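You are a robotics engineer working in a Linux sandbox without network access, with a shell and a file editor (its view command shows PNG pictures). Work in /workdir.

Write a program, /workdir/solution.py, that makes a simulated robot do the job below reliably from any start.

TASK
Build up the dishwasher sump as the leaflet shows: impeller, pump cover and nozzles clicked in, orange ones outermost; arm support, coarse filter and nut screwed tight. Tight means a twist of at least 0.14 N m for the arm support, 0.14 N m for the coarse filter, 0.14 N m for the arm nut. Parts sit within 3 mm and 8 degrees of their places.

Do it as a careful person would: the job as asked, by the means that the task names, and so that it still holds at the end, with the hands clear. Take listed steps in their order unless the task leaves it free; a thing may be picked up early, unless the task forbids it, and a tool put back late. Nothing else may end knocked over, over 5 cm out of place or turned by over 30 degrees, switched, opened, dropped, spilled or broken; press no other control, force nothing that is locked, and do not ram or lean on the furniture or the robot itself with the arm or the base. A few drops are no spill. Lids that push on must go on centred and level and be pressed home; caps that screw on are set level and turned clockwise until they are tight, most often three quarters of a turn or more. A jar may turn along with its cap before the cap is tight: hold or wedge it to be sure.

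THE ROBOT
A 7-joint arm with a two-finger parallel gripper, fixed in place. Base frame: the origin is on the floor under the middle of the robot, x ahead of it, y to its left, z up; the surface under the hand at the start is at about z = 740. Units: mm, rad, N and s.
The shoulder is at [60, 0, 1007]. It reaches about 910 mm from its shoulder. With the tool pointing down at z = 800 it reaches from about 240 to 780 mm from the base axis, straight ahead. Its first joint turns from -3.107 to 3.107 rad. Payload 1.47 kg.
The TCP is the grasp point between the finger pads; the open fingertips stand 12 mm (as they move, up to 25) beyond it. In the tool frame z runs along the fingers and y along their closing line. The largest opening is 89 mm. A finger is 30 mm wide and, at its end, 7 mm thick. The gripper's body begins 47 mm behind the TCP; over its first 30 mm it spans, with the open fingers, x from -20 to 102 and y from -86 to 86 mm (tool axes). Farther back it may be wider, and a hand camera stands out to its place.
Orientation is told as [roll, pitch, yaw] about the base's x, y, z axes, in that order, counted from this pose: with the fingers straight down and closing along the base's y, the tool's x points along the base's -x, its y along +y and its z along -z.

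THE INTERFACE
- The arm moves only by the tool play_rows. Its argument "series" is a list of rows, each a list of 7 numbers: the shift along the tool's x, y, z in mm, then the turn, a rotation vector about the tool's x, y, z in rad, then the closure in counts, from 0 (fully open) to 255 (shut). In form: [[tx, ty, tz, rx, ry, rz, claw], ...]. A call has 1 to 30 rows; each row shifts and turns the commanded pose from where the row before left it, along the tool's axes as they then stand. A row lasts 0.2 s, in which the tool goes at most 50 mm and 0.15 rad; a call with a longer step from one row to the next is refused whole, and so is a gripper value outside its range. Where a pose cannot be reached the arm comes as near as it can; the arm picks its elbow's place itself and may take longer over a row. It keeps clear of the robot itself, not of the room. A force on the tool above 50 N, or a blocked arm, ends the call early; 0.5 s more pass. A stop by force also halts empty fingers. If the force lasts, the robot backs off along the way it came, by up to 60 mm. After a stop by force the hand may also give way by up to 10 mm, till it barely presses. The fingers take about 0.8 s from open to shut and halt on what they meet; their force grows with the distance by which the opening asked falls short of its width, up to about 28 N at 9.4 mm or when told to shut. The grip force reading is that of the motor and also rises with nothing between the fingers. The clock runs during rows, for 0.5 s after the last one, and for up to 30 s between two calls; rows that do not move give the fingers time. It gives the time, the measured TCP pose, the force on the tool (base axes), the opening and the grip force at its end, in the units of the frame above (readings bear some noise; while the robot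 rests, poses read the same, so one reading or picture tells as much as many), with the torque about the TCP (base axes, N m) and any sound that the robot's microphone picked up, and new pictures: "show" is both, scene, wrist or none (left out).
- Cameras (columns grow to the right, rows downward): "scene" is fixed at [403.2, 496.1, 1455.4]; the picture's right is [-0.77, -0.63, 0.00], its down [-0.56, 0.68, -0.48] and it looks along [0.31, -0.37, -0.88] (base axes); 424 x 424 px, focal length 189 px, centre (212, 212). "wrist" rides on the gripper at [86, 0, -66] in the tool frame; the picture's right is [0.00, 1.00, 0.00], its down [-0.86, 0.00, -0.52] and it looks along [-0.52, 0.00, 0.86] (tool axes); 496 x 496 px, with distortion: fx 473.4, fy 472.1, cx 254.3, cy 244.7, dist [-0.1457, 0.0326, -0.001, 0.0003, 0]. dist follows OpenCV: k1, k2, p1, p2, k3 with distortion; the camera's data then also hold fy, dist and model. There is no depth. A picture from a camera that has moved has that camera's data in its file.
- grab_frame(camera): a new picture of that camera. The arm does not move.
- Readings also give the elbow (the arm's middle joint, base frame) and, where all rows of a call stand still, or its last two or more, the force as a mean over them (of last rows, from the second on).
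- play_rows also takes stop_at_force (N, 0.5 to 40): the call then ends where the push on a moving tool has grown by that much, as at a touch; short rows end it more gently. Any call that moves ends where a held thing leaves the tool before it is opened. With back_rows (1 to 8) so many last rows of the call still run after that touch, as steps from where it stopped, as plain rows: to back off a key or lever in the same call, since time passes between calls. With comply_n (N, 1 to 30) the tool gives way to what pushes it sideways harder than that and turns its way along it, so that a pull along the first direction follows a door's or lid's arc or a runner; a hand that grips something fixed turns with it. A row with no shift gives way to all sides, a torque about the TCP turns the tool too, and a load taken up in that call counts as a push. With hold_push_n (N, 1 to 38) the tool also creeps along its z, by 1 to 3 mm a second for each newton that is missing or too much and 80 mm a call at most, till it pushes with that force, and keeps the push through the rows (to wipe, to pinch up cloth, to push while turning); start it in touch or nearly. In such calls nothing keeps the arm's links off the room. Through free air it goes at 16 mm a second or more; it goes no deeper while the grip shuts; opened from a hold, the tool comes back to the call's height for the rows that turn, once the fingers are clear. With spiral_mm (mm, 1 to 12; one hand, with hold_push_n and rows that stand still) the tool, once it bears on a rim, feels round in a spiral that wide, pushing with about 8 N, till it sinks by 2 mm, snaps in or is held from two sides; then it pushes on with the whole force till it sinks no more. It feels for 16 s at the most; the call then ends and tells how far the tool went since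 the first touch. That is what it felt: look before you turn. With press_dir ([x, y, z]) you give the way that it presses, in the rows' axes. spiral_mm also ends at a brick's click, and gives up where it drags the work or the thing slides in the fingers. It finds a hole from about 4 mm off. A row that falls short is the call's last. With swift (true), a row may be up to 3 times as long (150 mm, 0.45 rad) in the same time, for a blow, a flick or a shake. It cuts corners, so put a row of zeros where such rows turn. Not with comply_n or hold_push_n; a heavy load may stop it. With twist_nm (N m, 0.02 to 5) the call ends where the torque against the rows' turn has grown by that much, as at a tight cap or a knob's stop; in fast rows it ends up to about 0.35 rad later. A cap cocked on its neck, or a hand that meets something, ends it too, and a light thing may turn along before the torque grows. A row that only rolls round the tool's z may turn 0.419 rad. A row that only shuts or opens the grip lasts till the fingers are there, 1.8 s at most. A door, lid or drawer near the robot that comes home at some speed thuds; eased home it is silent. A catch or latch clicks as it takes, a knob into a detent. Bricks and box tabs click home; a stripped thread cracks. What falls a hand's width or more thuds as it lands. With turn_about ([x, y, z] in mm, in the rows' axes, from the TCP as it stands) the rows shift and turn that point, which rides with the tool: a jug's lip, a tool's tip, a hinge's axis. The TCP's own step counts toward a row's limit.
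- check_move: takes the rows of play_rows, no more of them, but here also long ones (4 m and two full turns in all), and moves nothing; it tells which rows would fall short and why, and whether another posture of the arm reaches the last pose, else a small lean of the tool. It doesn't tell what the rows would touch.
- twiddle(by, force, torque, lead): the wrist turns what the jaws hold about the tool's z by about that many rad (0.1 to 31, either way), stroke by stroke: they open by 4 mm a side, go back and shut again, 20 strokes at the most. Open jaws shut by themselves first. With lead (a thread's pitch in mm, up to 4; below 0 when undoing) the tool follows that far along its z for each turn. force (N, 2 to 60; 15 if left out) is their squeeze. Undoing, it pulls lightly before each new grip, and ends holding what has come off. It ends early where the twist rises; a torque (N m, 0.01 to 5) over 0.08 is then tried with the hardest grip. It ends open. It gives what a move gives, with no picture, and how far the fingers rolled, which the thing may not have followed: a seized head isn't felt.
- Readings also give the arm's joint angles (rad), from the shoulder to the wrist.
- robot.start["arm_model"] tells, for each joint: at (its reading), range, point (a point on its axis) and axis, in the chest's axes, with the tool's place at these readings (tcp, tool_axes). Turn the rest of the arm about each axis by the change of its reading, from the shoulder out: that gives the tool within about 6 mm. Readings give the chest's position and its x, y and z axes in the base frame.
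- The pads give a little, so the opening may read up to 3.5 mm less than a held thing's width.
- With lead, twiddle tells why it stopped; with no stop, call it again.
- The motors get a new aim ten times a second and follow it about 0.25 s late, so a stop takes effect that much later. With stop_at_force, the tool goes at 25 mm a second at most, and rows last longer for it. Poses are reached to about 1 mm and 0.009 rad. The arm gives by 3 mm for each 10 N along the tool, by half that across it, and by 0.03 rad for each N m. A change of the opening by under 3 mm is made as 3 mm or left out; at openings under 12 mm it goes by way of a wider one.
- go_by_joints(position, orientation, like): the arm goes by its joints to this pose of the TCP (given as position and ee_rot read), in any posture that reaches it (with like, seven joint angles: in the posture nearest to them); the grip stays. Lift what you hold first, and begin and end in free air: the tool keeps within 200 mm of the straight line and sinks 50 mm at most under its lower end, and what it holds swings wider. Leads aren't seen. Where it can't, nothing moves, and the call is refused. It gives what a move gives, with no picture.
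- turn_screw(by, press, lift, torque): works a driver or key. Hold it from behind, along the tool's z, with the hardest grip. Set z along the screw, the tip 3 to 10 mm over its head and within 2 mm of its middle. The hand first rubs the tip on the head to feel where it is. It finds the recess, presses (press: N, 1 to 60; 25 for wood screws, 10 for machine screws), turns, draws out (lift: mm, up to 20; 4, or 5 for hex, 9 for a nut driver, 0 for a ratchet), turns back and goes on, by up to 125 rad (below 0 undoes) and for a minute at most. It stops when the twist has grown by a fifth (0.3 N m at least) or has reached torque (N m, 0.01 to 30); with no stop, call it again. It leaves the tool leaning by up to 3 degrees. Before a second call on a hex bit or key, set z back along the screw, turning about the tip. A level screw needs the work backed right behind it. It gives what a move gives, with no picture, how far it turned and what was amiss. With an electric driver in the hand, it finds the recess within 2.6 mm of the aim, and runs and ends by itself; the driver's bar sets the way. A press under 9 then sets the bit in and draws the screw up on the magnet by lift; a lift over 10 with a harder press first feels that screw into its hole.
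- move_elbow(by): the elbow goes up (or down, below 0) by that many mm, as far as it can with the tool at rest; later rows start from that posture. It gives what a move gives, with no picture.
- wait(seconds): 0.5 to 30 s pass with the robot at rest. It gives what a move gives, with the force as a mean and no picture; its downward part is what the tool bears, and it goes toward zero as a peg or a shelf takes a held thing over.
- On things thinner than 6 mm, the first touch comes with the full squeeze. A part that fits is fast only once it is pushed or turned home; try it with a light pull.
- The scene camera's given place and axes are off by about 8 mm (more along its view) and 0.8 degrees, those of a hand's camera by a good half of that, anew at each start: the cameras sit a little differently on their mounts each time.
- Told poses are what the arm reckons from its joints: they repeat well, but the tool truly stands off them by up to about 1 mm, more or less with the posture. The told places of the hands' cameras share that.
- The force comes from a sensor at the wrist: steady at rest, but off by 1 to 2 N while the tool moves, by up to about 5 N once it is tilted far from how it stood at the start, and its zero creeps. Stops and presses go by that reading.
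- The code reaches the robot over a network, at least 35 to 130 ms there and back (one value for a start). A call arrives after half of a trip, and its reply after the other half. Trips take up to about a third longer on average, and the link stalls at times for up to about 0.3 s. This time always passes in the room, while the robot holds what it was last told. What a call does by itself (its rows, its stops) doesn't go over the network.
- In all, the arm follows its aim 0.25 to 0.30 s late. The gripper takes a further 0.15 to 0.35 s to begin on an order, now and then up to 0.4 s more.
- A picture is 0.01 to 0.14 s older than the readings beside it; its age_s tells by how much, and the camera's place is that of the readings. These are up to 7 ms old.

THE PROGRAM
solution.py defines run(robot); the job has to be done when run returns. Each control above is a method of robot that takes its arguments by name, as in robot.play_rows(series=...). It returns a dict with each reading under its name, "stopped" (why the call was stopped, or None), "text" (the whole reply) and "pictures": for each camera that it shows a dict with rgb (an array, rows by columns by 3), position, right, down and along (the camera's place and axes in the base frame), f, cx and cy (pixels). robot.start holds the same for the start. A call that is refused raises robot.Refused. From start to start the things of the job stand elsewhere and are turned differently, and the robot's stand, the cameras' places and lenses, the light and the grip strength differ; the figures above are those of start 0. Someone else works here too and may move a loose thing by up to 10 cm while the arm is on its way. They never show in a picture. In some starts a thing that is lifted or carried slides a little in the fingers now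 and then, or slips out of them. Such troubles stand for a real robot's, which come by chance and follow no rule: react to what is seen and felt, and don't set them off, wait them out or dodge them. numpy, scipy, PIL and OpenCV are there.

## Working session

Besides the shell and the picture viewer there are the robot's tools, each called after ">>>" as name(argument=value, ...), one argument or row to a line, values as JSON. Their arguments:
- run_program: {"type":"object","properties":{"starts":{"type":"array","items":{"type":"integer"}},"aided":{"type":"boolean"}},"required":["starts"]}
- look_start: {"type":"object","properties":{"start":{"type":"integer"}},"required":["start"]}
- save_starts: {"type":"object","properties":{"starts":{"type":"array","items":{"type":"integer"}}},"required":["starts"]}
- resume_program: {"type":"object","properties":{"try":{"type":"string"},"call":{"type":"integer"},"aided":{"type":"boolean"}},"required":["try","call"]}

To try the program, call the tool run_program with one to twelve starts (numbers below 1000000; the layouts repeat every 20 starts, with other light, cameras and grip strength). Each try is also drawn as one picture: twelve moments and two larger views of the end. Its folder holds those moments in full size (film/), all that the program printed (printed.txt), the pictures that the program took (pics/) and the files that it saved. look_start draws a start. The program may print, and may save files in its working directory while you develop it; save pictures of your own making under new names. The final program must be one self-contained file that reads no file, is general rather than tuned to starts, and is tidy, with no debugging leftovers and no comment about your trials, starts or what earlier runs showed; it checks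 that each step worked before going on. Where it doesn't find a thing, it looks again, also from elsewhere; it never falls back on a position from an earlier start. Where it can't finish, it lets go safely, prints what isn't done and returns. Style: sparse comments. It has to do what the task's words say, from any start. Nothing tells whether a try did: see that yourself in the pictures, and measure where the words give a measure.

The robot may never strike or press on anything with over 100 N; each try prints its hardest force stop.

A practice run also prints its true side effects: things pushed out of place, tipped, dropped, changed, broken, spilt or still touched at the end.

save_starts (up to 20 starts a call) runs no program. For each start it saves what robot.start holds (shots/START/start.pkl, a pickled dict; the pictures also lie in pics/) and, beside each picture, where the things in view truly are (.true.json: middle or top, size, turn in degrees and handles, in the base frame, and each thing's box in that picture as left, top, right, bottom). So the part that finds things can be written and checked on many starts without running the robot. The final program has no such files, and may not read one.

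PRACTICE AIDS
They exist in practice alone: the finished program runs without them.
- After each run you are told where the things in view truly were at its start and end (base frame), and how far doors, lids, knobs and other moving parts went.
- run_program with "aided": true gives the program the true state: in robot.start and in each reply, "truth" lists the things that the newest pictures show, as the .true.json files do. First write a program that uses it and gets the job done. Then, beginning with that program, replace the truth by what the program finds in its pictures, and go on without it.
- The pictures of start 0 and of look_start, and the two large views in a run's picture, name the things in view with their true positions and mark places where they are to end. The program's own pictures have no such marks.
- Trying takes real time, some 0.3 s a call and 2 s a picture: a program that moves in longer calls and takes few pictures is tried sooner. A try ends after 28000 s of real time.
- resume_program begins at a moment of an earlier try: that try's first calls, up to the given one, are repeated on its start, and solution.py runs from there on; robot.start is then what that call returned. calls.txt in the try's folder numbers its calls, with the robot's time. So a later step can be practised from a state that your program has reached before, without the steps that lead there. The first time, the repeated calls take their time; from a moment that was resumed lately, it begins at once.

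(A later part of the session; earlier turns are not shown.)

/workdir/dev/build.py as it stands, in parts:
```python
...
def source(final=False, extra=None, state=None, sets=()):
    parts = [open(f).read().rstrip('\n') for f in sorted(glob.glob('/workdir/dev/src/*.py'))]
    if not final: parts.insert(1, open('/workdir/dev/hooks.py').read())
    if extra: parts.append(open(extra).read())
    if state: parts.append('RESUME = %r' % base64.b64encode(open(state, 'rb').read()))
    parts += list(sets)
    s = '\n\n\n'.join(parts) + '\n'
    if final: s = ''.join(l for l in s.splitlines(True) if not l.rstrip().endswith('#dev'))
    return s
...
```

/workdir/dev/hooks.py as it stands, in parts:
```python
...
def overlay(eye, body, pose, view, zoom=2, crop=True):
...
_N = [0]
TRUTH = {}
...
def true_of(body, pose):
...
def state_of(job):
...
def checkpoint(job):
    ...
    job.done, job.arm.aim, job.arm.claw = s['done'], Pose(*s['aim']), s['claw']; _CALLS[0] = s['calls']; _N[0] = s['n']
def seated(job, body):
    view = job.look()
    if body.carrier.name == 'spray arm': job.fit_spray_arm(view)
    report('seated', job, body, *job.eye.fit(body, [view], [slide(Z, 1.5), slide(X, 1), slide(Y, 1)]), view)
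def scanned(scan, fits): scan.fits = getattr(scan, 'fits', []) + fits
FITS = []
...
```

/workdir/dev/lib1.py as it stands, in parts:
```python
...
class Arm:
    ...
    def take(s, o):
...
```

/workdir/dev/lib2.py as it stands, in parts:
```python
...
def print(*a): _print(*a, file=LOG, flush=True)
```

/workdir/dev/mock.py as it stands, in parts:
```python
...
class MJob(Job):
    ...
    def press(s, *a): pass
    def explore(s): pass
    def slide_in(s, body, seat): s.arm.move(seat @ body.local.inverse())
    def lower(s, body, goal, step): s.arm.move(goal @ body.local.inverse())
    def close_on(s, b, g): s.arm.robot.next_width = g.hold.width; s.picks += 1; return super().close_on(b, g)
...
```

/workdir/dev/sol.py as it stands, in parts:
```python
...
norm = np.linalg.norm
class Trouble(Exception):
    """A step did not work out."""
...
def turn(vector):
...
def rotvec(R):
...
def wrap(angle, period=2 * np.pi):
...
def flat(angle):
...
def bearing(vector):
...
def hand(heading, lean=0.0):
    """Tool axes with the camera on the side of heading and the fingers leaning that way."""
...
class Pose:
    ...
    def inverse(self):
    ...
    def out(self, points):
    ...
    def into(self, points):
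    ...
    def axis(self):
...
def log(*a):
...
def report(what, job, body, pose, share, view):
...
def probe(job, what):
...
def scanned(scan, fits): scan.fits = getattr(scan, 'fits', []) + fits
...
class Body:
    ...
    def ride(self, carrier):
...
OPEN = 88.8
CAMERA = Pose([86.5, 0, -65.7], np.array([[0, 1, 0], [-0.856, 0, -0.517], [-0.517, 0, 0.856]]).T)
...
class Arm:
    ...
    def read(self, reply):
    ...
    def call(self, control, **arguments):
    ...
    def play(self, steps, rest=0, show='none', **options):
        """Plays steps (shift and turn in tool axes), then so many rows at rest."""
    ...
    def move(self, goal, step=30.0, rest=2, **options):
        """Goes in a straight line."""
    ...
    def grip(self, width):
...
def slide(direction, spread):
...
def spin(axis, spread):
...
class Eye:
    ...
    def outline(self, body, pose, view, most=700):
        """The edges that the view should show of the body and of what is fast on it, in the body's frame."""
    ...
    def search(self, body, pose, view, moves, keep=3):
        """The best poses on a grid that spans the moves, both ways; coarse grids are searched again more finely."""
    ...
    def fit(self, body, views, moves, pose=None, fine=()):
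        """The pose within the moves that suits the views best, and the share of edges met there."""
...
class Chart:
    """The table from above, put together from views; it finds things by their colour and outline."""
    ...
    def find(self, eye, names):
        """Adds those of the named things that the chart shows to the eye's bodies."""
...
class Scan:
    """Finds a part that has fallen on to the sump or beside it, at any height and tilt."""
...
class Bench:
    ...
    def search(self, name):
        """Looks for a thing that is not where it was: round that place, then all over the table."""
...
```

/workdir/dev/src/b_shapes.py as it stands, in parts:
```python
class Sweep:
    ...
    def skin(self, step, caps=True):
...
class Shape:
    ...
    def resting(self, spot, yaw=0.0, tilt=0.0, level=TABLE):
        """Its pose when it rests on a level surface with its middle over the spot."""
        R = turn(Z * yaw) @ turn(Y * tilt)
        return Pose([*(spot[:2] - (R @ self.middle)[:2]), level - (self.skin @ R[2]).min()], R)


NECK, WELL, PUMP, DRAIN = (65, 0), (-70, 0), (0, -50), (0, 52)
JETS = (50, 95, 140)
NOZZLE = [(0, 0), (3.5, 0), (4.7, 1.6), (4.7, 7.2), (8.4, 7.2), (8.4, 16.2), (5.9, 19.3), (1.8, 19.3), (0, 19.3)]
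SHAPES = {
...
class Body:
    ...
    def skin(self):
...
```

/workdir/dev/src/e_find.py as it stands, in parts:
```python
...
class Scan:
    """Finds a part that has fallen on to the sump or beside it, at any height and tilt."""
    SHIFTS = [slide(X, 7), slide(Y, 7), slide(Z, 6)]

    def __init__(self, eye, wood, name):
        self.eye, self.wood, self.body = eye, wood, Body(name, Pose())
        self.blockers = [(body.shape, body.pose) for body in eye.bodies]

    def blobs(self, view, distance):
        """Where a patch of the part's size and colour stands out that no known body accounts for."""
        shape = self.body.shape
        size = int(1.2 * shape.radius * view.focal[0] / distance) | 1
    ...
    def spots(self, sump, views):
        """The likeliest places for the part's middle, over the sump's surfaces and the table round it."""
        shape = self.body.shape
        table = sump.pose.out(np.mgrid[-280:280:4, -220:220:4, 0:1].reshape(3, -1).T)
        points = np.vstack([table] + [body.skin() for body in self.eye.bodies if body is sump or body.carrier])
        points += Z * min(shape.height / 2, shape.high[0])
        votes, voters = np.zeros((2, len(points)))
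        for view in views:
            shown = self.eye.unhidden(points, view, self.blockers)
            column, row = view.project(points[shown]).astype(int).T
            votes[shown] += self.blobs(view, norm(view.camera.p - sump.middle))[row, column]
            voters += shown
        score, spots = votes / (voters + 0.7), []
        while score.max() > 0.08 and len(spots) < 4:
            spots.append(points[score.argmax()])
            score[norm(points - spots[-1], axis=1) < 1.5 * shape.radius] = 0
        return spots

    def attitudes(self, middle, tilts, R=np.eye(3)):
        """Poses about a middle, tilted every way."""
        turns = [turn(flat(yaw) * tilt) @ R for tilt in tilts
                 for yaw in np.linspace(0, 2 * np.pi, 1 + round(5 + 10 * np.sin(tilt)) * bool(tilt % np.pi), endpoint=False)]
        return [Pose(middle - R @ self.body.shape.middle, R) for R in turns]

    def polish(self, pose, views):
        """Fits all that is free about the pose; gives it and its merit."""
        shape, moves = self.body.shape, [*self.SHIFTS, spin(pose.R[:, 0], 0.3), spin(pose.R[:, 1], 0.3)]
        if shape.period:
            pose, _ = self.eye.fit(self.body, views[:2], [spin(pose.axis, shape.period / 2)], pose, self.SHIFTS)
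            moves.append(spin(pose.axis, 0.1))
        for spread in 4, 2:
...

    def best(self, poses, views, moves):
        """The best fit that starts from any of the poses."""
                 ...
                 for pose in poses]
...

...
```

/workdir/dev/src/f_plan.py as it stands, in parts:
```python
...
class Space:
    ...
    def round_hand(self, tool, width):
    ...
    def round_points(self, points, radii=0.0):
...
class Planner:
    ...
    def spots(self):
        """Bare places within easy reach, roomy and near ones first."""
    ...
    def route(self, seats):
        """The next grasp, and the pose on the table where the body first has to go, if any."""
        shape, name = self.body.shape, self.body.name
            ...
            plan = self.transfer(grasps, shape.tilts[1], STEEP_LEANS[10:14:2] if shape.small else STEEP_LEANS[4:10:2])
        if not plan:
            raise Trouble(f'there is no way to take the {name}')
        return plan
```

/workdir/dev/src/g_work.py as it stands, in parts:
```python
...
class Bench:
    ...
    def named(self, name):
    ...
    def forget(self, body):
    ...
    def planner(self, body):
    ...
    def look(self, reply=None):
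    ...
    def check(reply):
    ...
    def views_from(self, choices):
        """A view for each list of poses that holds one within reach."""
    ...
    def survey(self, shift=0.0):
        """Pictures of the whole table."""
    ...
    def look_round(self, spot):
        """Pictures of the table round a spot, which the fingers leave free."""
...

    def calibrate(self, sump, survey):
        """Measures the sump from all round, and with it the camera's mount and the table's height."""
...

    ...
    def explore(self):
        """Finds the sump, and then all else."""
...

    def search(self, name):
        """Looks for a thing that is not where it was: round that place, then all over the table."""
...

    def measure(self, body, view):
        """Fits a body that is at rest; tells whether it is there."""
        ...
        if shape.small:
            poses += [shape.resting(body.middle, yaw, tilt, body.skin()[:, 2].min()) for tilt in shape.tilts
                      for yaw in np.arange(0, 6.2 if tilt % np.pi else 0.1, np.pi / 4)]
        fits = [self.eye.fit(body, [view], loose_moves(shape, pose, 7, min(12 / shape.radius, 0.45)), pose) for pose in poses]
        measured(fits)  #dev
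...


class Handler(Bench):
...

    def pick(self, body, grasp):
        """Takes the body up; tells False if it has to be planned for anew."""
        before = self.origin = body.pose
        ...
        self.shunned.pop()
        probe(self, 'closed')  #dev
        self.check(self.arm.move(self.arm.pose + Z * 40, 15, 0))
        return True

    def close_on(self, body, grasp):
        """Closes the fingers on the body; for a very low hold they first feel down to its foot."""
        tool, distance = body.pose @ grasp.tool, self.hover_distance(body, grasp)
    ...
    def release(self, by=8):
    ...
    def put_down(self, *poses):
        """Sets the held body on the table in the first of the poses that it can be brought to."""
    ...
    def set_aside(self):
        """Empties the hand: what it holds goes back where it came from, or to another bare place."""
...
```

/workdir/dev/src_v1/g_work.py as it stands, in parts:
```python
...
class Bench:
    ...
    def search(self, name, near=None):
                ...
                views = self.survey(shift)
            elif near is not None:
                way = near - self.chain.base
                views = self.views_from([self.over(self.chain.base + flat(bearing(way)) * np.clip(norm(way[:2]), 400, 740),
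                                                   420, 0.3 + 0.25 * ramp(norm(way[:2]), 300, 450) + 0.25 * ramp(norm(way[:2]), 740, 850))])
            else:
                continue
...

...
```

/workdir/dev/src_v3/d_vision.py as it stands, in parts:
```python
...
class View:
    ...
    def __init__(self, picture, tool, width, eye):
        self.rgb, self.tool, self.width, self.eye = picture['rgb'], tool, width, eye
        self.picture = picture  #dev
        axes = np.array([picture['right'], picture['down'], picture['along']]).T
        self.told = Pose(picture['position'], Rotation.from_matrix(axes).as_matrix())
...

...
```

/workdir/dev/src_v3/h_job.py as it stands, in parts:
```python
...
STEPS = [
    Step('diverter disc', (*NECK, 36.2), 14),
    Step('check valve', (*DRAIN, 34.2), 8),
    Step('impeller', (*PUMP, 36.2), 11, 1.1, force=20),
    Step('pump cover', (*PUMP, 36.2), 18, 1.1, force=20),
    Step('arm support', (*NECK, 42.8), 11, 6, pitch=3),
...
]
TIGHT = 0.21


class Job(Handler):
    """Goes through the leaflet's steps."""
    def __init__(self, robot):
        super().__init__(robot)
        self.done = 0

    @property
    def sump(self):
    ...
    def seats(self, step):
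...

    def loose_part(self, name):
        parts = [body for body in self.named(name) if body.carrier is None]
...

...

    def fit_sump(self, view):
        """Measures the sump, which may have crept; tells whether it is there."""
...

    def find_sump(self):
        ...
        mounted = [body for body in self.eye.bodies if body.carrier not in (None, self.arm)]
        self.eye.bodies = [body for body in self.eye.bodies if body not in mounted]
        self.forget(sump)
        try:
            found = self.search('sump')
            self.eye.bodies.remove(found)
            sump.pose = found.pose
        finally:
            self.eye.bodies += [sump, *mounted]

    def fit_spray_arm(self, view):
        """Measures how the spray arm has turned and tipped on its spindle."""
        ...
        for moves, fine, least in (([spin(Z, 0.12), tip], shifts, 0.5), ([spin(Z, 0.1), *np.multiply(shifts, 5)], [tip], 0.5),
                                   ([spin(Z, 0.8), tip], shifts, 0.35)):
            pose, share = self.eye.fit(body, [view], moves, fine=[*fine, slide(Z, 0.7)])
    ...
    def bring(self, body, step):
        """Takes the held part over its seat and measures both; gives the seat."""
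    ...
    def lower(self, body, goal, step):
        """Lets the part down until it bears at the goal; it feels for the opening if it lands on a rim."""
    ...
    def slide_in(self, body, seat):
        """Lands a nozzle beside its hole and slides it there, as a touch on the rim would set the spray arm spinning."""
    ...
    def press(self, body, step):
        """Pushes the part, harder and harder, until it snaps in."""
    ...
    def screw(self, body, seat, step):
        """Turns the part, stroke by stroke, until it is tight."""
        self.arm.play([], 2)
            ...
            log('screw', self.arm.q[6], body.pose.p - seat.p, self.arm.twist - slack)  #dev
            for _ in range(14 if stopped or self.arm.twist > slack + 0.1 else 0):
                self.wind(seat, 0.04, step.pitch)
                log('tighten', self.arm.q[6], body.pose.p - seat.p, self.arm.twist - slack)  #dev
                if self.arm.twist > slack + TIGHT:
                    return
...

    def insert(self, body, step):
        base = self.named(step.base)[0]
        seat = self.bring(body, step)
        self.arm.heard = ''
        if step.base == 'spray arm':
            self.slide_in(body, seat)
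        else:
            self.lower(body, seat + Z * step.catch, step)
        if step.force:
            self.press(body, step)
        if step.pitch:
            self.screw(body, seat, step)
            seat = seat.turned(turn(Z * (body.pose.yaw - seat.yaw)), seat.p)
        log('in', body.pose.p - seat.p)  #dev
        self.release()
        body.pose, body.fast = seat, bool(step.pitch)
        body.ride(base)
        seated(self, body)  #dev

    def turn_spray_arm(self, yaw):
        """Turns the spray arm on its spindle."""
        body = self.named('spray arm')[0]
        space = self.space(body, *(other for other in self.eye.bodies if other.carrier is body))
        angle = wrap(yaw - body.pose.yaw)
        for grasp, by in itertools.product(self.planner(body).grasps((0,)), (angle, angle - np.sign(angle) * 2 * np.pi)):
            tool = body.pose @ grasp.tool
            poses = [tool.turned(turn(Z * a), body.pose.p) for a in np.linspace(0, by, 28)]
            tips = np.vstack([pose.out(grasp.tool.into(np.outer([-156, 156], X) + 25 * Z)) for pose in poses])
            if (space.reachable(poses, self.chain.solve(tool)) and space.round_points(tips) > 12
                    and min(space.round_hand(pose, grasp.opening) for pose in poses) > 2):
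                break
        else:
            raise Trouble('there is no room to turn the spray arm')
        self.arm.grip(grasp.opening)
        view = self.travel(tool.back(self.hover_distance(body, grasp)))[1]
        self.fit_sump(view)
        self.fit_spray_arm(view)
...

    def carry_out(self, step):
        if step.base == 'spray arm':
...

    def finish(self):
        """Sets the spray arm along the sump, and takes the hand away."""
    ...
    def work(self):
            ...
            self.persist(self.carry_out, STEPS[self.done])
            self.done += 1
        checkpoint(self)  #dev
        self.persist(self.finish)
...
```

```bash
cd /workdir/dev; python3 - <<'EOF'
p='src/b_shapes.py'; s=open(p).read()
s=s.replace("""level - (self.skin @ R[2]).min()], R)
""","""level - (self.skin @ R[2]).min()], R)

    def all_rests(self, spot, level):
        return [self.resting(spot, yaw, tilt, level) for tilt in self.tilts
                for yaw in np.arange(0, 6.2 if tilt % np.pi else 0.1, np.pi / 4)]
""")
open(p,'w').write(s)
p='src/g_work.py'; s=open(p).read()
s=s.replace("""            poses += [shape.resting(body.middle, yaw, tilt, body.skin()[:, 2].min()) for tilt in shape.tilts
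                      for yaw in np.arange(0, 6.2 if tilt % np.pi else 0.1, np.pi / 4)]
""","""            poses += shape.all_rests(body.middle, body.skin()[:, 2].min())
""")
open(p,'w').write(s)
p='src/e_find.py'; s=open(p).read()
s=s.replace("""        self.blockers = [(body.shape, body.pose) for body in eye.bodies]
""","""        self.blockers = [(body.shape, body.pose) for body in eye.bodies]
        self.rise = min(self.body.shape.height / 2, self.body.shape.high[0])
""").replace("points += Z * min(shape.height / 2, shape.high[0])","points += Z * self.rise")
a=s.index("    def attitudes(self, middle, tilts"); b=s.index("    def polish(")
s=s[:a]+'''    def leaning(self, middle, R=np.eye(3)):
        """Poses about a middle: upright, and leaning every way."""
        shape = self.body.shape
        turns = [R] + [turn(flat(yaw) * 9 / shape.radius) @ R for yaw in np.arange(0, 6.2, np.pi / 5)]
        return [Pose(middle - R @ shape.middle, R) for R in turns]

'''+s[b:]
a=s.index("    def best(self, poses")
s=s[:a]+'''    def best(self, poses, views, moves, fine=()):
        """The best fit that starts from any of the poses."""
        views = sorted(views, key=lambda view: -len(self.eye.outline(self.body, poses[0], view)))[:4]
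        rough = [self.eye.fit(self.body, views[:3], moves, pose, fine) for pose in poses]
        fits = [self.polish(pose, views) for pose, _ in sorted(rough, key=lambda fit: -fit[1])[:8]]
        scanned(self, fits)  #dev
        return max(fits, key=lambda fit: fit[1])

    def over_seat(self, seat, travel, views):
        poses = self.leaning(seat.out(self.body.shape.middle) + Z * travel / 2, seat.R)
        return self.best([*poses, seat], views, [slide(X, 9), slide(Y, 9), slide(Z, travel / 2 + 8)], self.TIPS)

    def at_spot(self, spot, views):
        shape = self.body.shape
        if len(shape.tilts) > 1:
            return self.best(shape.all_rests(spot, spot[2] - self.rise), views, [*self.SHIFTS[:2], spin(Z, 0.45)], [slide(Z, 2)])
        return self.best(self.leaning(spot), views, self.SHIFTS, self.TIPS)
'''
s=s.replace("""    SHIFTS = [slide(X, 7), slide(Y, 7), slide(Z, 6)]
""","""    SHIFTS, TIPS = [slide(X, 7), slide(Y, 7), slide(Z, 6)], [spin(X, 0.2), spin(Y, 0.2)]
""")
open(p,'w').write(s)
EOF
export OMP_NUM_THREADS=1 OPENBLAS_NUM_THREADS=1
(timeout 570 python3 t43.py 0 > /tmp/a0.txt 2>&1 &); timeout 570 python3 t43.py 1 > /tmp/a1.txt 2>&1; sleep 15; cat /tmp/a0.txt /tmp/a1.txt | sort -k2,3 | cut -c1-170 | grep -v "OK  0.[678].* false 0.[0-3]"
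```

```text
100 arm nut      OK  0.64 false 0.45 tilt   2/  2 err [-0.7  0.8 -2. ] at [-60.   7. 138.] spots [3, 24, 27, 112] 7s d17
102 arm nut      OK  0.62 false 0.47 tilt   1/  3 err [ 1.5  0.9 -1. ] at [-83.   7. 134.] spots [8, 80, 33, 74] 7s d17
103 arm nut      OK  0.58 false 0.51 tilt 179/180 err [0.4 0.1 0.9] at [110.  -7. 141.] spots [1, 146, 201, 25] 8s d17
111 arm support  OK  0.53 false 0.34 tilt   7/  9 err [-0.6 -1.1  0.8] at [ 58.  -3. 112.] spots [] 5s d04
115 bearing ring --  0.49 false 0.49 tilt  15/168 err [-100.5  -21.8  -65.3] at [ -8. -84.  77.] spots [180, 152, 122, 129] 14s d08
100 blue nozzle  OK  0.50 false 0.38 tilt  90/ 90 err [-0.9  0.4 -0.7] at [129. -43.  78.] spots [1, 224, 205, 213] 20s d11
102 blue nozzle  --  0.39 false 0.24 tilt  50/ 90 err [ 2.3 -3.8 -6. ] at [126. -66.  78.] spots [3, 231, 139, 100] 18s d14
102 blue nozzle  --  0.48 false 0.48 tilt  48/180 err [ 98.6 215.7  76.6] at [  29. -248.    9.] spots [295, 268, 306, 244] 18s d10
102 blue nozzle  --  0.49 false 0.49 tilt 101/ 90 err [ 7.  59.8 45.7] at [-29. -38.  78.] spots [4, 79, 90, 82] 21s d11
102 blue nozzle  OK  0.51 false 0.27 tilt  91/ 90 err [ 1.2  0.3 -0.3] at [ 27.   5. 141.] spots [4, 126, 183, 87] 17s d13
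103 blue nozzle  --  0.41 false 0.41 tilt  81/None err  at  spots None 17s d10
103 blue nozzle  --  0.49 false 0.27 tilt  47/ 90 err [-1.  -1.4 -3.8] at [-191.  124.    9.] spots [0, 169, 189, 180] 15s d11
103 blue nozzle  OK  0.47 false 0.33 tilt  82/ 90 err [2.  2.  0.9] at [ 80. 200.   9.] spots [3, 253, 209, 269] 16s d14
111 check valve  OK  0.64 false 0.41 tilt  56/ 55 err [ 0.   0.5 -1.1] at [ 4. 45. 48.] spots [2, 38, 42, 46] 3s d01
112 check valve  OK  0.67 false 0.42 tilt  45/ 44 err [1.1 0.3 0.3] at [ 6. 53. 48.] spots [38, 4, 43, 18] 4s d01
106 diverter dis OK  0.84 false 0.50 tilt   0/  0 err [-0.5  0.2  0.3] at [64.  1. 44.] spots [6, 44, 50, 49] 5s d00
113 fine filter  OK  0.72 false 0.50 tilt   0/  0 err [-0.4 -0.9 -2. ] at [-70.  -0.  48.] spots [] 3s d06
115 fine filter  OK  0.67 false 0.43 tilt   1/  0 err [ 0.4  1.2 -0.5] at [-68.  -1.  46.] spots [] 3s d06
118 fine filter  --  0.41 false 0.41 tilt   7/ 90 err [-128.1   87.2    1.8] at [-154. -126.   39.] spots [] 4s d06
119 fine filter  --  0.43 false 0.43 tilt   7/167 err [142.4   6.  -13.6] at [ -58. -138.   50.] spots [] 3s d06
106 impeller     --  0.55 false 0.55 tilt  19/ 10 err [-110.1   15.9  -48.1] at [-13. -54.  54.] spots [78, 221, 123, 127] 11s d02
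100 orange nozzl --  0.28 false 0.28 tilt  88/ 90 err [ 8.3 -3.  55.7] at [-146.  -40.   10.] spots [2, 59, 170, 171] 16s d15
100 orange nozzl --  0.34 false 0.34 tilt  44/ 90 err [ 98.2  96.8 115. ] at [ 19. -97.  10.] spots [7] 7s d12
102 orange nozzl --  0.44 false 0.44 tilt  35/None err  at  spots None 11s d15
102 orange nozzl --  0.58 false 0.27 tilt   8/ 90 err [ 1.7  1.4 -2.1] at [-130. -155.    9.] spots [3, 13, 85, 85] 6s d12
113 spray arm    --  0.00 false 0.00 tilt   5/  1 err [57.2 18.4 54.9] at [ 84. -56.  83.] spots [] 6s d09
115 spray arm    --  0.00 false 0.00 tilt   2/180 err [122.2   2.2 132.6] at [  88. -114.    9.] spots [] 6s d09
119 spray arm    --  0.00 false 0.00 tilt   4/164 err [ 69.1 -22.5  47.6] at [ 49. -74.  88.] spots [] 5s d09
```

```bash
cd /workdir; grep -h "\] seated" runs/02[2-5]*/log.txt | python3 -c "
import sys,re,collections
d=collections.defaultdict(list)
for l in sys.stdin:
    m=re.search(r'seated #\d+ (.*) share ([\d.]+)',l); d[m[1]].append(float(m[2]))
for k,v in d.items(): print(k, sorted(v))
"; grep -h "\] in \[" runs/022*/log.txt | head -60 | awk '{print $4,$5,$6,$7}' | paste - - - - - - | head -12; grep -h -B1 "\] in \[" runs/022*/log.txt | grep tighten | cut -c1-100
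```

```text
diverter disc [0.56, 0.65, 0.72, 0.72, 0.75, 0.77, 0.78, 0.8]
check valve [0.58, 0.62, 0.63, 0.66, 0.67, 0.69, 0.69, 0.73]
impeller [0.59, 0.59, 0.62, 0.64, 0.67, 0.67, 0.7, 0.72]
pump cover [0.56, 0.6, 0.61, 0.62, 0.67, 0.68, 0.83, 0.84]
arm support [0.61, 0.61, 0.61, 0.63, 0.63, 0.64, 0.66, 0.68, 0.68, 0.68, 0.69, 0.71, 0.72, 0.74, 0.75]
filter screen [0.59, 0.61, 0.61, 0.62, 0.62, 0.63, 0.63, 0.66, 0.69, 0.72, 0.72, 0.73, 0.75, 0.76, 0.77]
fine filter [0.47, 0.51, 0.52, 0.52, 0.52, 0.53, 0.53, 0.54, 0.54, 0.57, 0.57]
coarse filter [0.62, 0.65, 0.65, 0.67, 0.67, 0.68, 0.69, 0.69, 0.71, 0.72, 0.76]
bearing ring [0.6, 0.6, 0.61, 0.62, 0.64, 0.67, 0.68, 0.69, 0.69, 0.69, 0.75]
spray arm [0.51, 0.55, 0.6, 0.61, 0.64, 0.67, 0.68, 0.69, 0.7, 0.72]
blue nozzle [0.6, 0.63, 0.64, 0.64, 0.65, 0.65, 0.65, 0.66, 0.69, 0.69, 0.7, 0.72, 0.73, 0.74, 0.74, 0.75, 0.76, 0.76, 0.76, 0.76, 0.76, 0.79, 0.8, 0.81, 0.81, 0.81, 0.82, 0.87]
orange nozzle [0.31, 0.51, 0.56, 0.58, 0.65, 0.66, 0.67, 0.7, 0.73, 0.75, 0.78, 0.79, 0.82, 0.87]
thrust washer [0.55, 0.56, 0.62, 0.68, 0.68, 0.69, 0.74]
arm nut [0.56, 0.56, 0.57, 0.57, 0.58]
[ 0.12 -0.3 -0.1	[-5.91 1.29 -5.64] 	[ 0.18 0.01 -0.4	[ 0.24 0.18 -5.98]	[-2.43 -0.49 -0.3 ]	[-0.71 0.26 -0.08] 
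[0.57 0.34 0.3 ]	[-0.11 -1.2 0.11] 	[ 0.5 0.53 -0.	[-0.22 0.6 0.26] 	[-0.02 0.41 -2.06] 	[-1.4 -0.51 -5.42] 
[-1.03 -0.17 -5.2 ]	[-1.01 -0.82 -2.47] 	[-0.27 -0.74 -2.09] 	[-0.33 -0.13 -4.63] 	[0.02 0.03 0.2 ]	[-0.78 -1.82 -0.18] 
[ 0.09 0.35 -0.21]	[-3.88 -2.36 -3.37] 	[ 0.56 0.38 -1.7	[ 0.03 0.51 -1.2	[ 0.16 -0.07 0.3	[-1. -1.22 -0.2 ]
[ 0.8 0.64 -0.2	[-0.33 0.34 -0.2 ]	[-0.07 0.53 -0.62] 	[ 0.22 0.86 -0.2	[-4.16 -0.02 -3.76] 	[-0.39 0.05 -0.21] 
[ 1.84 0.63 -3.3	[-0.1 1.05 -0.8 ]	[ 1. -0.04 -0.11]	[ 0.24 0.42 -0.4	[-0.79 0.49 -0.2 ]	[-0.1 0.09 0. ]
[0.01 0.81 0.2 ]	[-0.7 -0.46 -2.27] 	[-0.54 -0.23 -2.51] 	[-0.77 -0.3 -4.73] 	[-1.54 -1.08 -0.41] 	[-0.17 0.04 -5.62] 
[-1.57 -0.3 -8.46] 	[-0.02 0.92 -0.1 ]	[ 0.31 1.13 -0.7	[ 0.47 -0.25 -0.2	[-4.46 -0.63 -3.24] 	[ 0.2 0.09 -1.4
[ 0.79 0.3 -2.	[-0.54 1.11 -1.25] 	[-0.22 -0.25 0.01] 	[-0.27 -0.92 -0.29] 	[-0.6 0.71 0.1 ]	[ 0.19 0.01 -0.11]
[ 0.38 0.02 -0.3	[-0.8 -0.25 -2.23] 	[-1.21 -0.1 -2.75] 	[-0.95 0.43 -4.8 ]	[-1.82 -0.78 -4.64] 	[-0.68 0.07 -2.72] 
[137 363] tighten 1.621 [-2.43 -0.49 -0.3 ] 0.22
[207 529] tighten 0.874 [-0.11 -1.2   0.11] 0.23
[503 1160] tighten 1.154 [-0.78 -1.82 -0.18] 0.23
[145 362] tighten 1.45 [ 0.16 -0.07  0.3 ] 0.22999999999999998
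[214 504] tighten 0.782 [-0.33  0.34 -0.2 ] 0.23
[154 376] tighten 1.475 [-0.1   1.05 -0.8 ] 0.22
[220 531] tighten 0.677 [-0.79  0.49 -0.2 ] 0.22999999999999998
[517 1160] tighten 1.115 [ 0.31  1.13 -0.7 ] 0.24
[142 371] tighten 1.581 [-0.54  1.11 -1.25] 0.22
[242 584] tighten 0.822 [-0.6   0.71  0.1 ] 0.24
[134 346] tighten 1.581 [0.2  1.28 0.1 ] 0.22
[197 493] tighten 0.784 [-1.13  1.05 -0.74] 0.21000000000000002
[144 356] tighten 1.525 [ 0.69 -1.9   0.5 ] 0.22999999999999998
[224 536] tighten 0.876 [1.67 0.12 0.82] 0.23
[491 1107] tighten 1.096 [ 1.33 -1.51 -0.5 ] 0.22000000000000003
[127 308] tighten 1.7 [0.8  2.15 0.1 ] 0.22
[200 488] tighten 0.763 [-0.62  2.34  0.51] 0.23
[474 1073] tighten 2.583 [ 1.4  0.2 -1.2] 0.24
[154 414] tighten 1.541 [ 1.25  1.46 -0.7 ] 0.22
[222 560] tighten 0.792 [0.12 0.54 0.3 ] 0.22
[477 1122] tighten 0.892 [ 0.77  1.76 -0.3 ] 0.22
```

```bash
cd /workdir/dev; python3 - <<'EOF'
p='src/g_work.py'; s=open(p).read()
s=s.replace('''    def calibrate(self, sump, survey):''','''    def look_closely(self, spot):
        """Pictures of a spot from three sides on which nothing hides it."""
        space, way = self.space(), bearing(spot - self.chain.base)
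        sides = [[Pose(spot + Z * height, hand(way + angle)) for height in (105, 150, 200)] for angle in np.linspace(2.4, -2.4, 7)]
        sides = [[tool for tool in tools if space.round_hand(tool, self.arm.width) > 15
                  and space.round_points(np.linspace(spot, tool.out(CAMERA.p), 40)[4:]) > 4] for tools in sides]
        sides = [tools for tools in sides if tools]
        return self.views_from(sum(sides[first:first + 2], []) for first in range(0, len(sides), 2 + len(sides) // 7))

    def calibrate(self, sump, survey):''')
a=s.index("    def search(self, name):"); b=s.index("    def measure(self, body, view):")
s=s[:a]+'''    def on_table(self, name, views):
        """The thing, if the views show it on the table."""
        found = views and Chart(views, self.wood, self.level, self.chart.table).find(self.eye, [name])
        log('search', name, len(views), found and found[0].middle)  #dev
        return found[0] if found else None

'''+s[b:]
s=s.replace('''    def pick(self, body, grasp):
        """Takes the body up; tells False if it has to be planned for anew."""''','''    def take(self, body, grasp):
        """Grips the body where it is; tells False if it has to be planned for anew."""''')
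s=s.replace("""        probe(self, 'closed')  #dev
        self.check(self.arm.move(self.arm.pose + Z * 40, 15, 0))
        return True
""","""        probe(self, 'closed')  #dev
        return True

    def lift(self):
        self.check(self.arm.move(self.arm.pose + Z * 40, 15, 0))
""")
open(p,'w').write(s)

p='src/h_job.py'; s=open(p).read()
a=s.index("    def loose_part(self, name):"); b=s.index("    def fit_sump(self, view):")
s=s[:a]+'''    def seat_under(self, body, step):
        """The seat, if the part already stands in it."""
        seat = min(self.seats(step), key=lambda seat: abs(wrap(seat.yaw - body.pose.yaw)))
        turned = body.shape.period and not step.pitch and abs(wrap(seat.yaw - body.pose.yaw)) > 0.08
        x, y, z = body.pose.p - seat.p
        return seat if np.hypot(x, y) < 2.5 and z < step.catch + 2.5 and body.pose.axis[2] > 0.995 and not turned else None

    def in_sump(self, step):
        """The part, if it has fallen on to the sump or close beside it."""
        sides = (0, 80, 0), (-110, 0, 0), (0, -80, 0), (110, 0, 0)
        views = [view for side in sides for view in self.look_round(self.sump.pose.out(np.array(side)))]
        if not views or not self.fit_sump(views[0]):
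            return None
        if any(body.carrier for body in self.named('spray arm')):
            self.fit_spray_arm(views[-1])
        scan, seat = Scan(self.eye, self.wood, step.part), self.seats(step)[0]
        pose, merit = scan.over_seat(seat, step.travel, self.look_closely(seat.p + Z * scan.body.shape.height) + views)
        fits = [(pose, merit - 0.1)]
        for spot in scan.spots(self.sump, views) if scan.body.shape.radius < 40 else []:
            if fits[-1][1] < 0.48:
                fits.append(scan.at_spot(spot, self.look_closely(spot) or views))
        scan.body.pose, merit = max(fits, key=lambda fit: fit[1])
        scan_done(self, scan, fits, views)  #dev
        if merit < 0.37:
            return None
        self.eye.bodies.append(scan.body)
        return scan.body

    def search(self, step):
        """Looks for a part round its last place, in the sump and all over the table; each time it begins further on."""
        near = self.last_seen.pop(step.part, None)
        ways = [lambda: self.on_table(step.part, self.survey(13)), lambda: self.on_table(step.part, self.survey(-6))]
        ways.insert(near is None or norm((near - self.sump.middle)[:2]) > 250, lambda: self.in_sump(step))
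        if near is not None and self.searches < 3:
            ways.insert(0, lambda: self.on_table(step.part, self.look_round(near)))
        self.searches += 1
        self.arm.grip(OPEN)
        for way in ways[::-1] if self.searches > 5 else ways:
            if body := way():
                return body
        raise Trouble(f'the {step.part} was not found')

    def choose(self, step):
        """A loose part for the step, a grasp on it, and the pose on the table where it first has to go, if any."""
        parts = [body for body in self.named(step.part) if body.carrier is None]
        if step.part in self.last_seen or not parts:
            parts = [self.search(step), *parts]
        for body in sorted(parts, key=lambda body: norm(body.middle - self.sump.middle)):
            if not step.catch and self.seat_under(body, step):
                return body, None, None
            if route := self.planner(body).route(self.seats(step)):
                log('route', body.name, body.middle, route[0].hold, np.degrees(route[0].lean), route[0].cost, route[1] and route[1].p)  #dev
                return body, *route
        raise Trouble(f'there is no way to take the {step.part}')

'''+s[b:]
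s=s.replace("""            found = self.search('sump')
            self.eye.bodies.remove(found)
            sump.pose = found.pose
""","""            found = self.on_table('sump', self.look_round(sump.middle)) or self.on_table('sump', self.survey(13))
            if found:
                self.eye.bodies.remove(found)
                sump.pose = found.pose
""").replace("""        self.eye.bodies = [body for body in self.eye.bodies if body not in mounted]
        self.forget(sump)
""","""        self.eye.bodies = [body for body in self.eye.bodies if body not in (sump, *mounted)]
""")
s=s.replace("([spin(Z, 0.8), tip], shifts, 0.35)","([spin(Z, 1.5), tip], shifts, 0.35)")
s=s.replace("""        self.done = 0
""","""        self.done = self.searches = 0
""")
s=s.replace("""            for _ in range(14 if stopped or self.arm.twist > slack + 0.1 else 0):""","""            for tight in TIGHT if stopped or self.arm.twist > slack + 0.1 else []:""").replace("slack + TIGHT:","slack + tight:")
s=s.replace("TIGHT = 0.21\n","TIGHT = np.linspace(0.22, 0.165, 14)\n")
s=s.replace('''        """Turns the part, stroke by stroke, until it is tight."""''','''        """Turns the part, stroke by stroke, until it is tight; less twist will do once the sump turns along."""''')
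a=s.index("    def insert(self, body, step):"); b=s.index("    def turn_spray_arm(self")
s=s[:a]+'''    def insert(self, body, step):
        """Brings the held part to its seat, as far as the catch; gives the seat."""
        seat = self.bring(body, step)
        if step.base == 'spray arm':
            self.slide_in(body, seat)
        else:
            self.lower(body, seat + Z * step.catch, step)
        return seat

    def fasten(self, body, seat, step):
        """Presses or screws the held part home, if it needs that, and lets go. A part on its thread is never pulled at."""
        if step.force:
            self.press(body, step)
        try:
            if step.pitch:
                self.screw(body, seat, step)
                seat = seat.turned(turn(Z * (body.pose.yaw - seat.yaw)), seat.p)
        finally:
            log('in', body.pose.p - seat.p)  #dev
            self.release()
            body.pose = seat
        self.mount(body, step)

    def mount(self, body, step):
        """Counts the part as built in, once it has clicked or is seen in its seat."""
        if not step.force:
            view = self.look()
            pose, share = self.eye.fit(body, [view], [slide(X, 1.5), slide(Y, 1.5), slide(Z, 1.5)])
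            report('seated', self, body, pose, share, view)  #dev
            if share < 0.33:
                self.forget(body)
                raise Trouble(f'the {body.name} is not in its seat')
        body.fast = bool(step.pitch)
        body.ride(self.named(step.base)[0])

'''+s[b:]
a=s.index("    def carry_out(self, step):"); b=s.index("    def finish(self):")
s=s[:a]+'''    def bring_jet_round(self, step):
        """Turns the half of the spray arm that takes the nozzle over the sump, where it can be pressed on."""
        body, yaw = self.named('spray arm')[0], self.sump.pose.yaw + np.pi * (step.seat[0] > 0)
        if not any(other.carrier is body for other in self.eye.bodies):
            body.pose = body.pose.turned(turn(Z * np.pi * round(wrap(yaw - body.pose.yaw) / np.pi)), body.middle)
        if abs(wrap(yaw - body.pose.yaw)) > 0.3:
            self.turn_spray_arm(yaw)

    def carry_out(self, step):
        """Gets the part into the fingers the right way up, by way of the table if need be, and builds it in."""
        if step.base == 'spray arm' and step.part not in self.last_seen:
            self.bring_jet_round(step)
        for _ in range(8):
            body, grasp, rest = self.choose(step)
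            seat, self.arm.heard = self.seat_under(body, step), ''
            if grasp is None:
                body.pose = seat
                return body.ride(self.sump)
            if not self.take(body, grasp):
                continue
            if seat and not rest:
                return self.fasten(body, seat, step)
            self.lift()
            if not rest:
                return self.fasten(body, self.insert(body, step), step)
            self.put_down(rest)
        raise Trouble(f'the {step.part} could not be taken up')

'''+s[b:]
s=s.replace("""            self.done += 1
""","""            self.done, self.searches = self.done + 1, 0
""")
open(p,'w').write(s)
p='src/f_plan.py'; s=open(p).read()
s=s.replace("""        if not plan:
            raise Trouble(f'there is no way to take the {name}')
        return plan""","""        return plan""").replace('''"""The next grasp, and the pose on the table where the body first has to go, if any."""''','''"""The next grasp, and the pose on the table where the body first has to go, if any; empty if there is no way."""''')
open(p,'w').write(s)
EOF
grep -n "heard" src/*.py
```

```text
src/c_arm.py:91:        self.robot, self.chain, self.heard = robot, Chain(robot.start), ''
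src/c_arm.py:98:        self.twist, self.heard = reply['ft_torque'][2], self.heard + str(reply.get('heard', ''))
src/h_job.py:198:        """Pushes down, leaning inward as the arm gives outward; tells whether a snap was heard."""
src/h_job.py:201:        return 'snap' in self.arm.heard
src/h_job.py:323:            seat, self.arm.heard = self.seat_under(body, step), ''
```

```bash
cd /workdir/dev; python3 - <<'EOF'
p='src/h_job.py'; s=open(p).read()
s=s.replace("""        if near is not None and self.searches < 3:
            ways.insert(0, lambda: self.on_table(step.part, self.look_round(near)))
        self.searches += 1
        self.arm.grip(OPEN)
        for way in ways[::-1] if self.searches > 5 else ways:
""","""        if near is not None:
            ways.insert(0, lambda: self.on_table(step.part, self.look_round(near)))
        first, self.searches = self.searches // 3, self.searches + 1
        for way in ways[first:] + ways[:first]:
""").replace("; each time it begins further on.","; after false finds it begins further on.")
s=s.replace("""        scan, seat = Scan(self.eye""","""        self.arm.grip(OPEN)
        scan, seat = Scan(self.eye""")
s=s.replace("""            parts = [self.search(step), *parts]
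        for body in sorted(parts, key=lambda body: norm(body.middle - self.sump.middle)):
""","""            parts.insert(0, self.search(step))
        for body in parts:
""").replace("""        parts = [body for body in self.named(step.part) if body.carrier is None]
""","""        parts = sorted((body for body in self.named(step.part) if body.carrier is None),
                       key=lambda body: norm(body.middle - self.arm.pose.p))
""")
s=s.replace("if step.base == 'spray arm' and step.part not in self.last_seen:","if step.base == 'spray arm':")
s=s.replace("""        try:
            if step.pitch:
                self.screw(body, seat, step)
                seat = seat.turned(turn(Z * (body.pose.yaw - seat.yaw)), seat.p)
        finally:
            log('in', body.pose.p - seat.p)  #dev
            self.release()
            body.pose = seat
        self.mount(body, step)
""","""        if step.pitch:
            try:
                self.screw(body, seat, step)
            except Trouble:
                self.release()
                self.forget(body)
                raise
            seat = seat.turned(turn(Z * (body.pose.yaw - seat.yaw)), seat.p)
        log('in', body.pose.p - seat.p)  #dev
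        self.release()
        body.pose = seat
        self.mount(body, step)
""")
s=s.replace("            self.lift()\n","            self.lift(40 + step.travel * (norm((body.middle - self.seats(step)[0].p)[:2]) < 25))\n")
s=s.replace("""        if step.base == 'spray arm':
            self.slide_in(body, seat)
        else:
            self.lower(body, seat + Z * step.catch, step)
        return seat
""","""        if step.base == 'sump':
            self.lower(body, seat + Z * step.catch, step)
        elif abs(self.jet_angle(step)) < 0.45:
            self.slide_in(body, seat)
        else:
            raise Trouble('the spray arm has turned away')
        return seat
""")
a=s.index("    def bring_jet_round("); b=s.index("    def carry_out(")
s=s[:a]+'''    def jet_angle(self, step):
        """How far the spray arm has to turn for the nozzle's hole to lie over the sump, where it can be pressed on."""
        return wrap(self.sump.pose.yaw + np.pi * (step.seat[0] > 0) - self.named('spray arm')[0].pose.yaw)

    def bring_jet_round(self, step):
        body = self.named('spray arm')[0]
        if not any(other.carrier is body for other in self.eye.bodies):
            body.pose = body.pose.turned(turn(Z * np.pi * round(self.jet_angle(step) / np.pi)), body.middle)
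        if abs(self.jet_angle(step)) > 0.3:
            self.turn_spray_arm(body.pose.yaw + self.jet_angle(step))

'''+s[b:]
open(p,'w').write(s)
p='src/g_work.py'; s=open(p).read()
s=s.replace("""    def lift(self):
        self.check(self.arm.move(self.arm.pose + Z * 40, 15, 0))""","""    def lift(self, by):
        self.check(self.arm.move(self.arm.pose + Z * by, 15, 0))""")
open(p,'w').write(s)
p='src/e_find.py'; s=open(p).read()
s=s.replace("scanned(self, fits)","scanned(self, fits, views, poses)")
open(p,'w').write(s)
p='hooks.py'; s=open(p).read()
s=s.replace("def scanned(scan, fits): scan.fits = getattr(scan, 'fits', []) + fits","""def scanned(scan, fits, views, poses): scan.fits = getattr(scan, 'fits', []) + fits; scan.sets = getattr(scan, 'sets', []) + [(views, poses[0].out(scan.body.shape.middle))]
def _pack(v): return dict(pic=v.picture, p=v.tool.p, R=v.tool.R, width=v.width, truth=getattr(v, 'truth', None))
def scan_done(job, scan, fits, views):
    _N[0] += 1; b = scan.body; allv = views + [v for vs, _ in scan.sets for v in vs]
    TRUTH['now'] = [t for v in allv for t in getattr(v, 'truth', None) or [] if not any(norm(k.middle - t['centre']) < 5 for k in job.named(b.name))]
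    log('SCAN #%d' % _N[0], b.name, [round(float(f[1]), 2) for f in fits], 'at', job.sump.pose.into(b.middle), true_of(b, b.pose))
    pickle.dump(dict(views=[_pack(v) for v in views], sets=[([_pack(v) for v in vs], m) for vs, m in scan.sets], state=state_of(job), name=b.name), open('s%03d.pkl' % _N[0], 'wb'))
    ims = [cv2.resize(overlay(job.eye, b, f[0], v, 3), (240, 240)) for f, (vs, _) in zip(fits, scan.sets) for v in (vs * 4)[:4]]
    cv2.imwrite('s%03d.jpg' % _N[0], np.vstack([np.hstack(ims[i:i + 4]) for i in range(0, len(ims), 4)]))""")
s=s[:s.index("def seated(job")]+s[s.index("def scanned("):]
open(p,'w').write(s)
p='src/d_vision.py'; s=open(p).read()
s=s.replace("        self.picture = picture  #dev\n","        self.picture, self.truth = picture, TRUTH.get('now')  #dev\n")
open(p,'w').write(s)
p='mock.py'; s=open(p).read()
s=s.replace("    def explore(s): pass\n","    def explore(s): pass\n    def mount(s, b, step): b.fast = bool(step.pitch); b.ride(s.named(step.base)[0])\n")
open(p,'w').write(s)
EOF
cat > x_drop.py <<'EOF'
PLANS = ['dddddddd', '----ssssdsdddddddd']
KIND = None
def _drop_rows(arm, poses, k, width):
    steps = [a.inverse() @ b for a, b in zip([arm.aim, *poses], poses)]
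    claw = int(np.clip(round((OPEN - width) / 0.35), 0, 255))
    rows = [[*map(float, np.r_[s.p, rotvec(s.R)]), claw if i >= k else arm.claw] for i, s in enumerate(steps)]
    for first in range(0, len(rows), 30): arm.call('play_rows', series=rows[first:first + 30], show='none')
    arm.claw = claw; arm.aim = arm.pose; arm.play([], 4)
_insert = Job.insert
def insert(job, body, step):
    if not job.to_drop: return _insert(job, body, step)
    job.to_drop = False; arm, rng = job.arm, job.rng
    mode = rng.choice(['travel', 'hover'], p=[0.5, 0.5]); width = job.grasp.hold.width + 9
    if mode == 'travel':
        def follow(poses, rest=2, **o):
            del arm.follow
            k = max(0, len(poses) - int(rng.integers(3, 6))); _drop_rows(arm, poses[:k + 4], k, width); raise Trouble('dropped')
        arm.follow = follow
        try: job.bring(body, step)
        except Trouble: arm.__dict__.pop('follow', None)
    else:
        seat = job.bring(body, step); goal = seat @ body.local.inverse() + Z * (step.travel + 6)
        _drop_rows(arm, [Pose(arm.aim.p + s * (goal.p - arm.aim.p), arm.aim.R) for s in (0.5, 1)], 0, width)
    log('DROP', body.name, mode, job.sump.pose.into(body.pose.p))
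    arm.move(arm.pose + Z * 30); arm.grip(0)
    raise Trouble('dropped')
Job.insert = insert
def work(self):
    seed = int(abs(self.arm.pose.p).sum() * 10); self.rng = np.random.default_rng(seed)
    self.explore()
    for i, what in enumerate(PLANS[seed % 2 if KIND is None else KIND]):
        self.done, self.searches, self.to_drop = i, 0, what == 'd'; checkpoint(self)
        if what != '-':
            try: self.persist(self.carry_out, STEPS[i]); log('RESULT', STEPS[i].part, what, 'ok')
            except Trouble as t:
                log('RESULT', STEPS[i].part, what, 'FAILED', t); self.last_seen.clear()
                if i in (4, 8, 9): raise
    self.arm.move(self.arm.pose + Z * 60)
def persist(self, action, *arguments):
    for tries_left in reversed(range(4)):
        try:
            self.set_aside(); return action(*arguments)
        except Trouble as trouble:
            log('TROUBLE', trouble)
            if not tries_left or 'not found' in str(trouble) or 'no way' in str(trouble): raise
Job.work, Job.persist = work, persist
EOF
export OMP_NUM_THREADS=1 OPENBLAS_NUM_THREADS=1; python3 mock.py 2 12; python3 build.py x_drop.py PROBE=False KIND=0
```

```text
2 ok views 12 picks 22 calls 240 sim 435 cpu 18 [] [] [('arm supp', 77), ('coarse f', 60)]
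12 ok views 12 picks 23 calls 255 sim 459 cpu 18 ['jump@spray arm'] [] [('arm supp', 85), ('coarse f', 70), ('spray ar', 0)]
```

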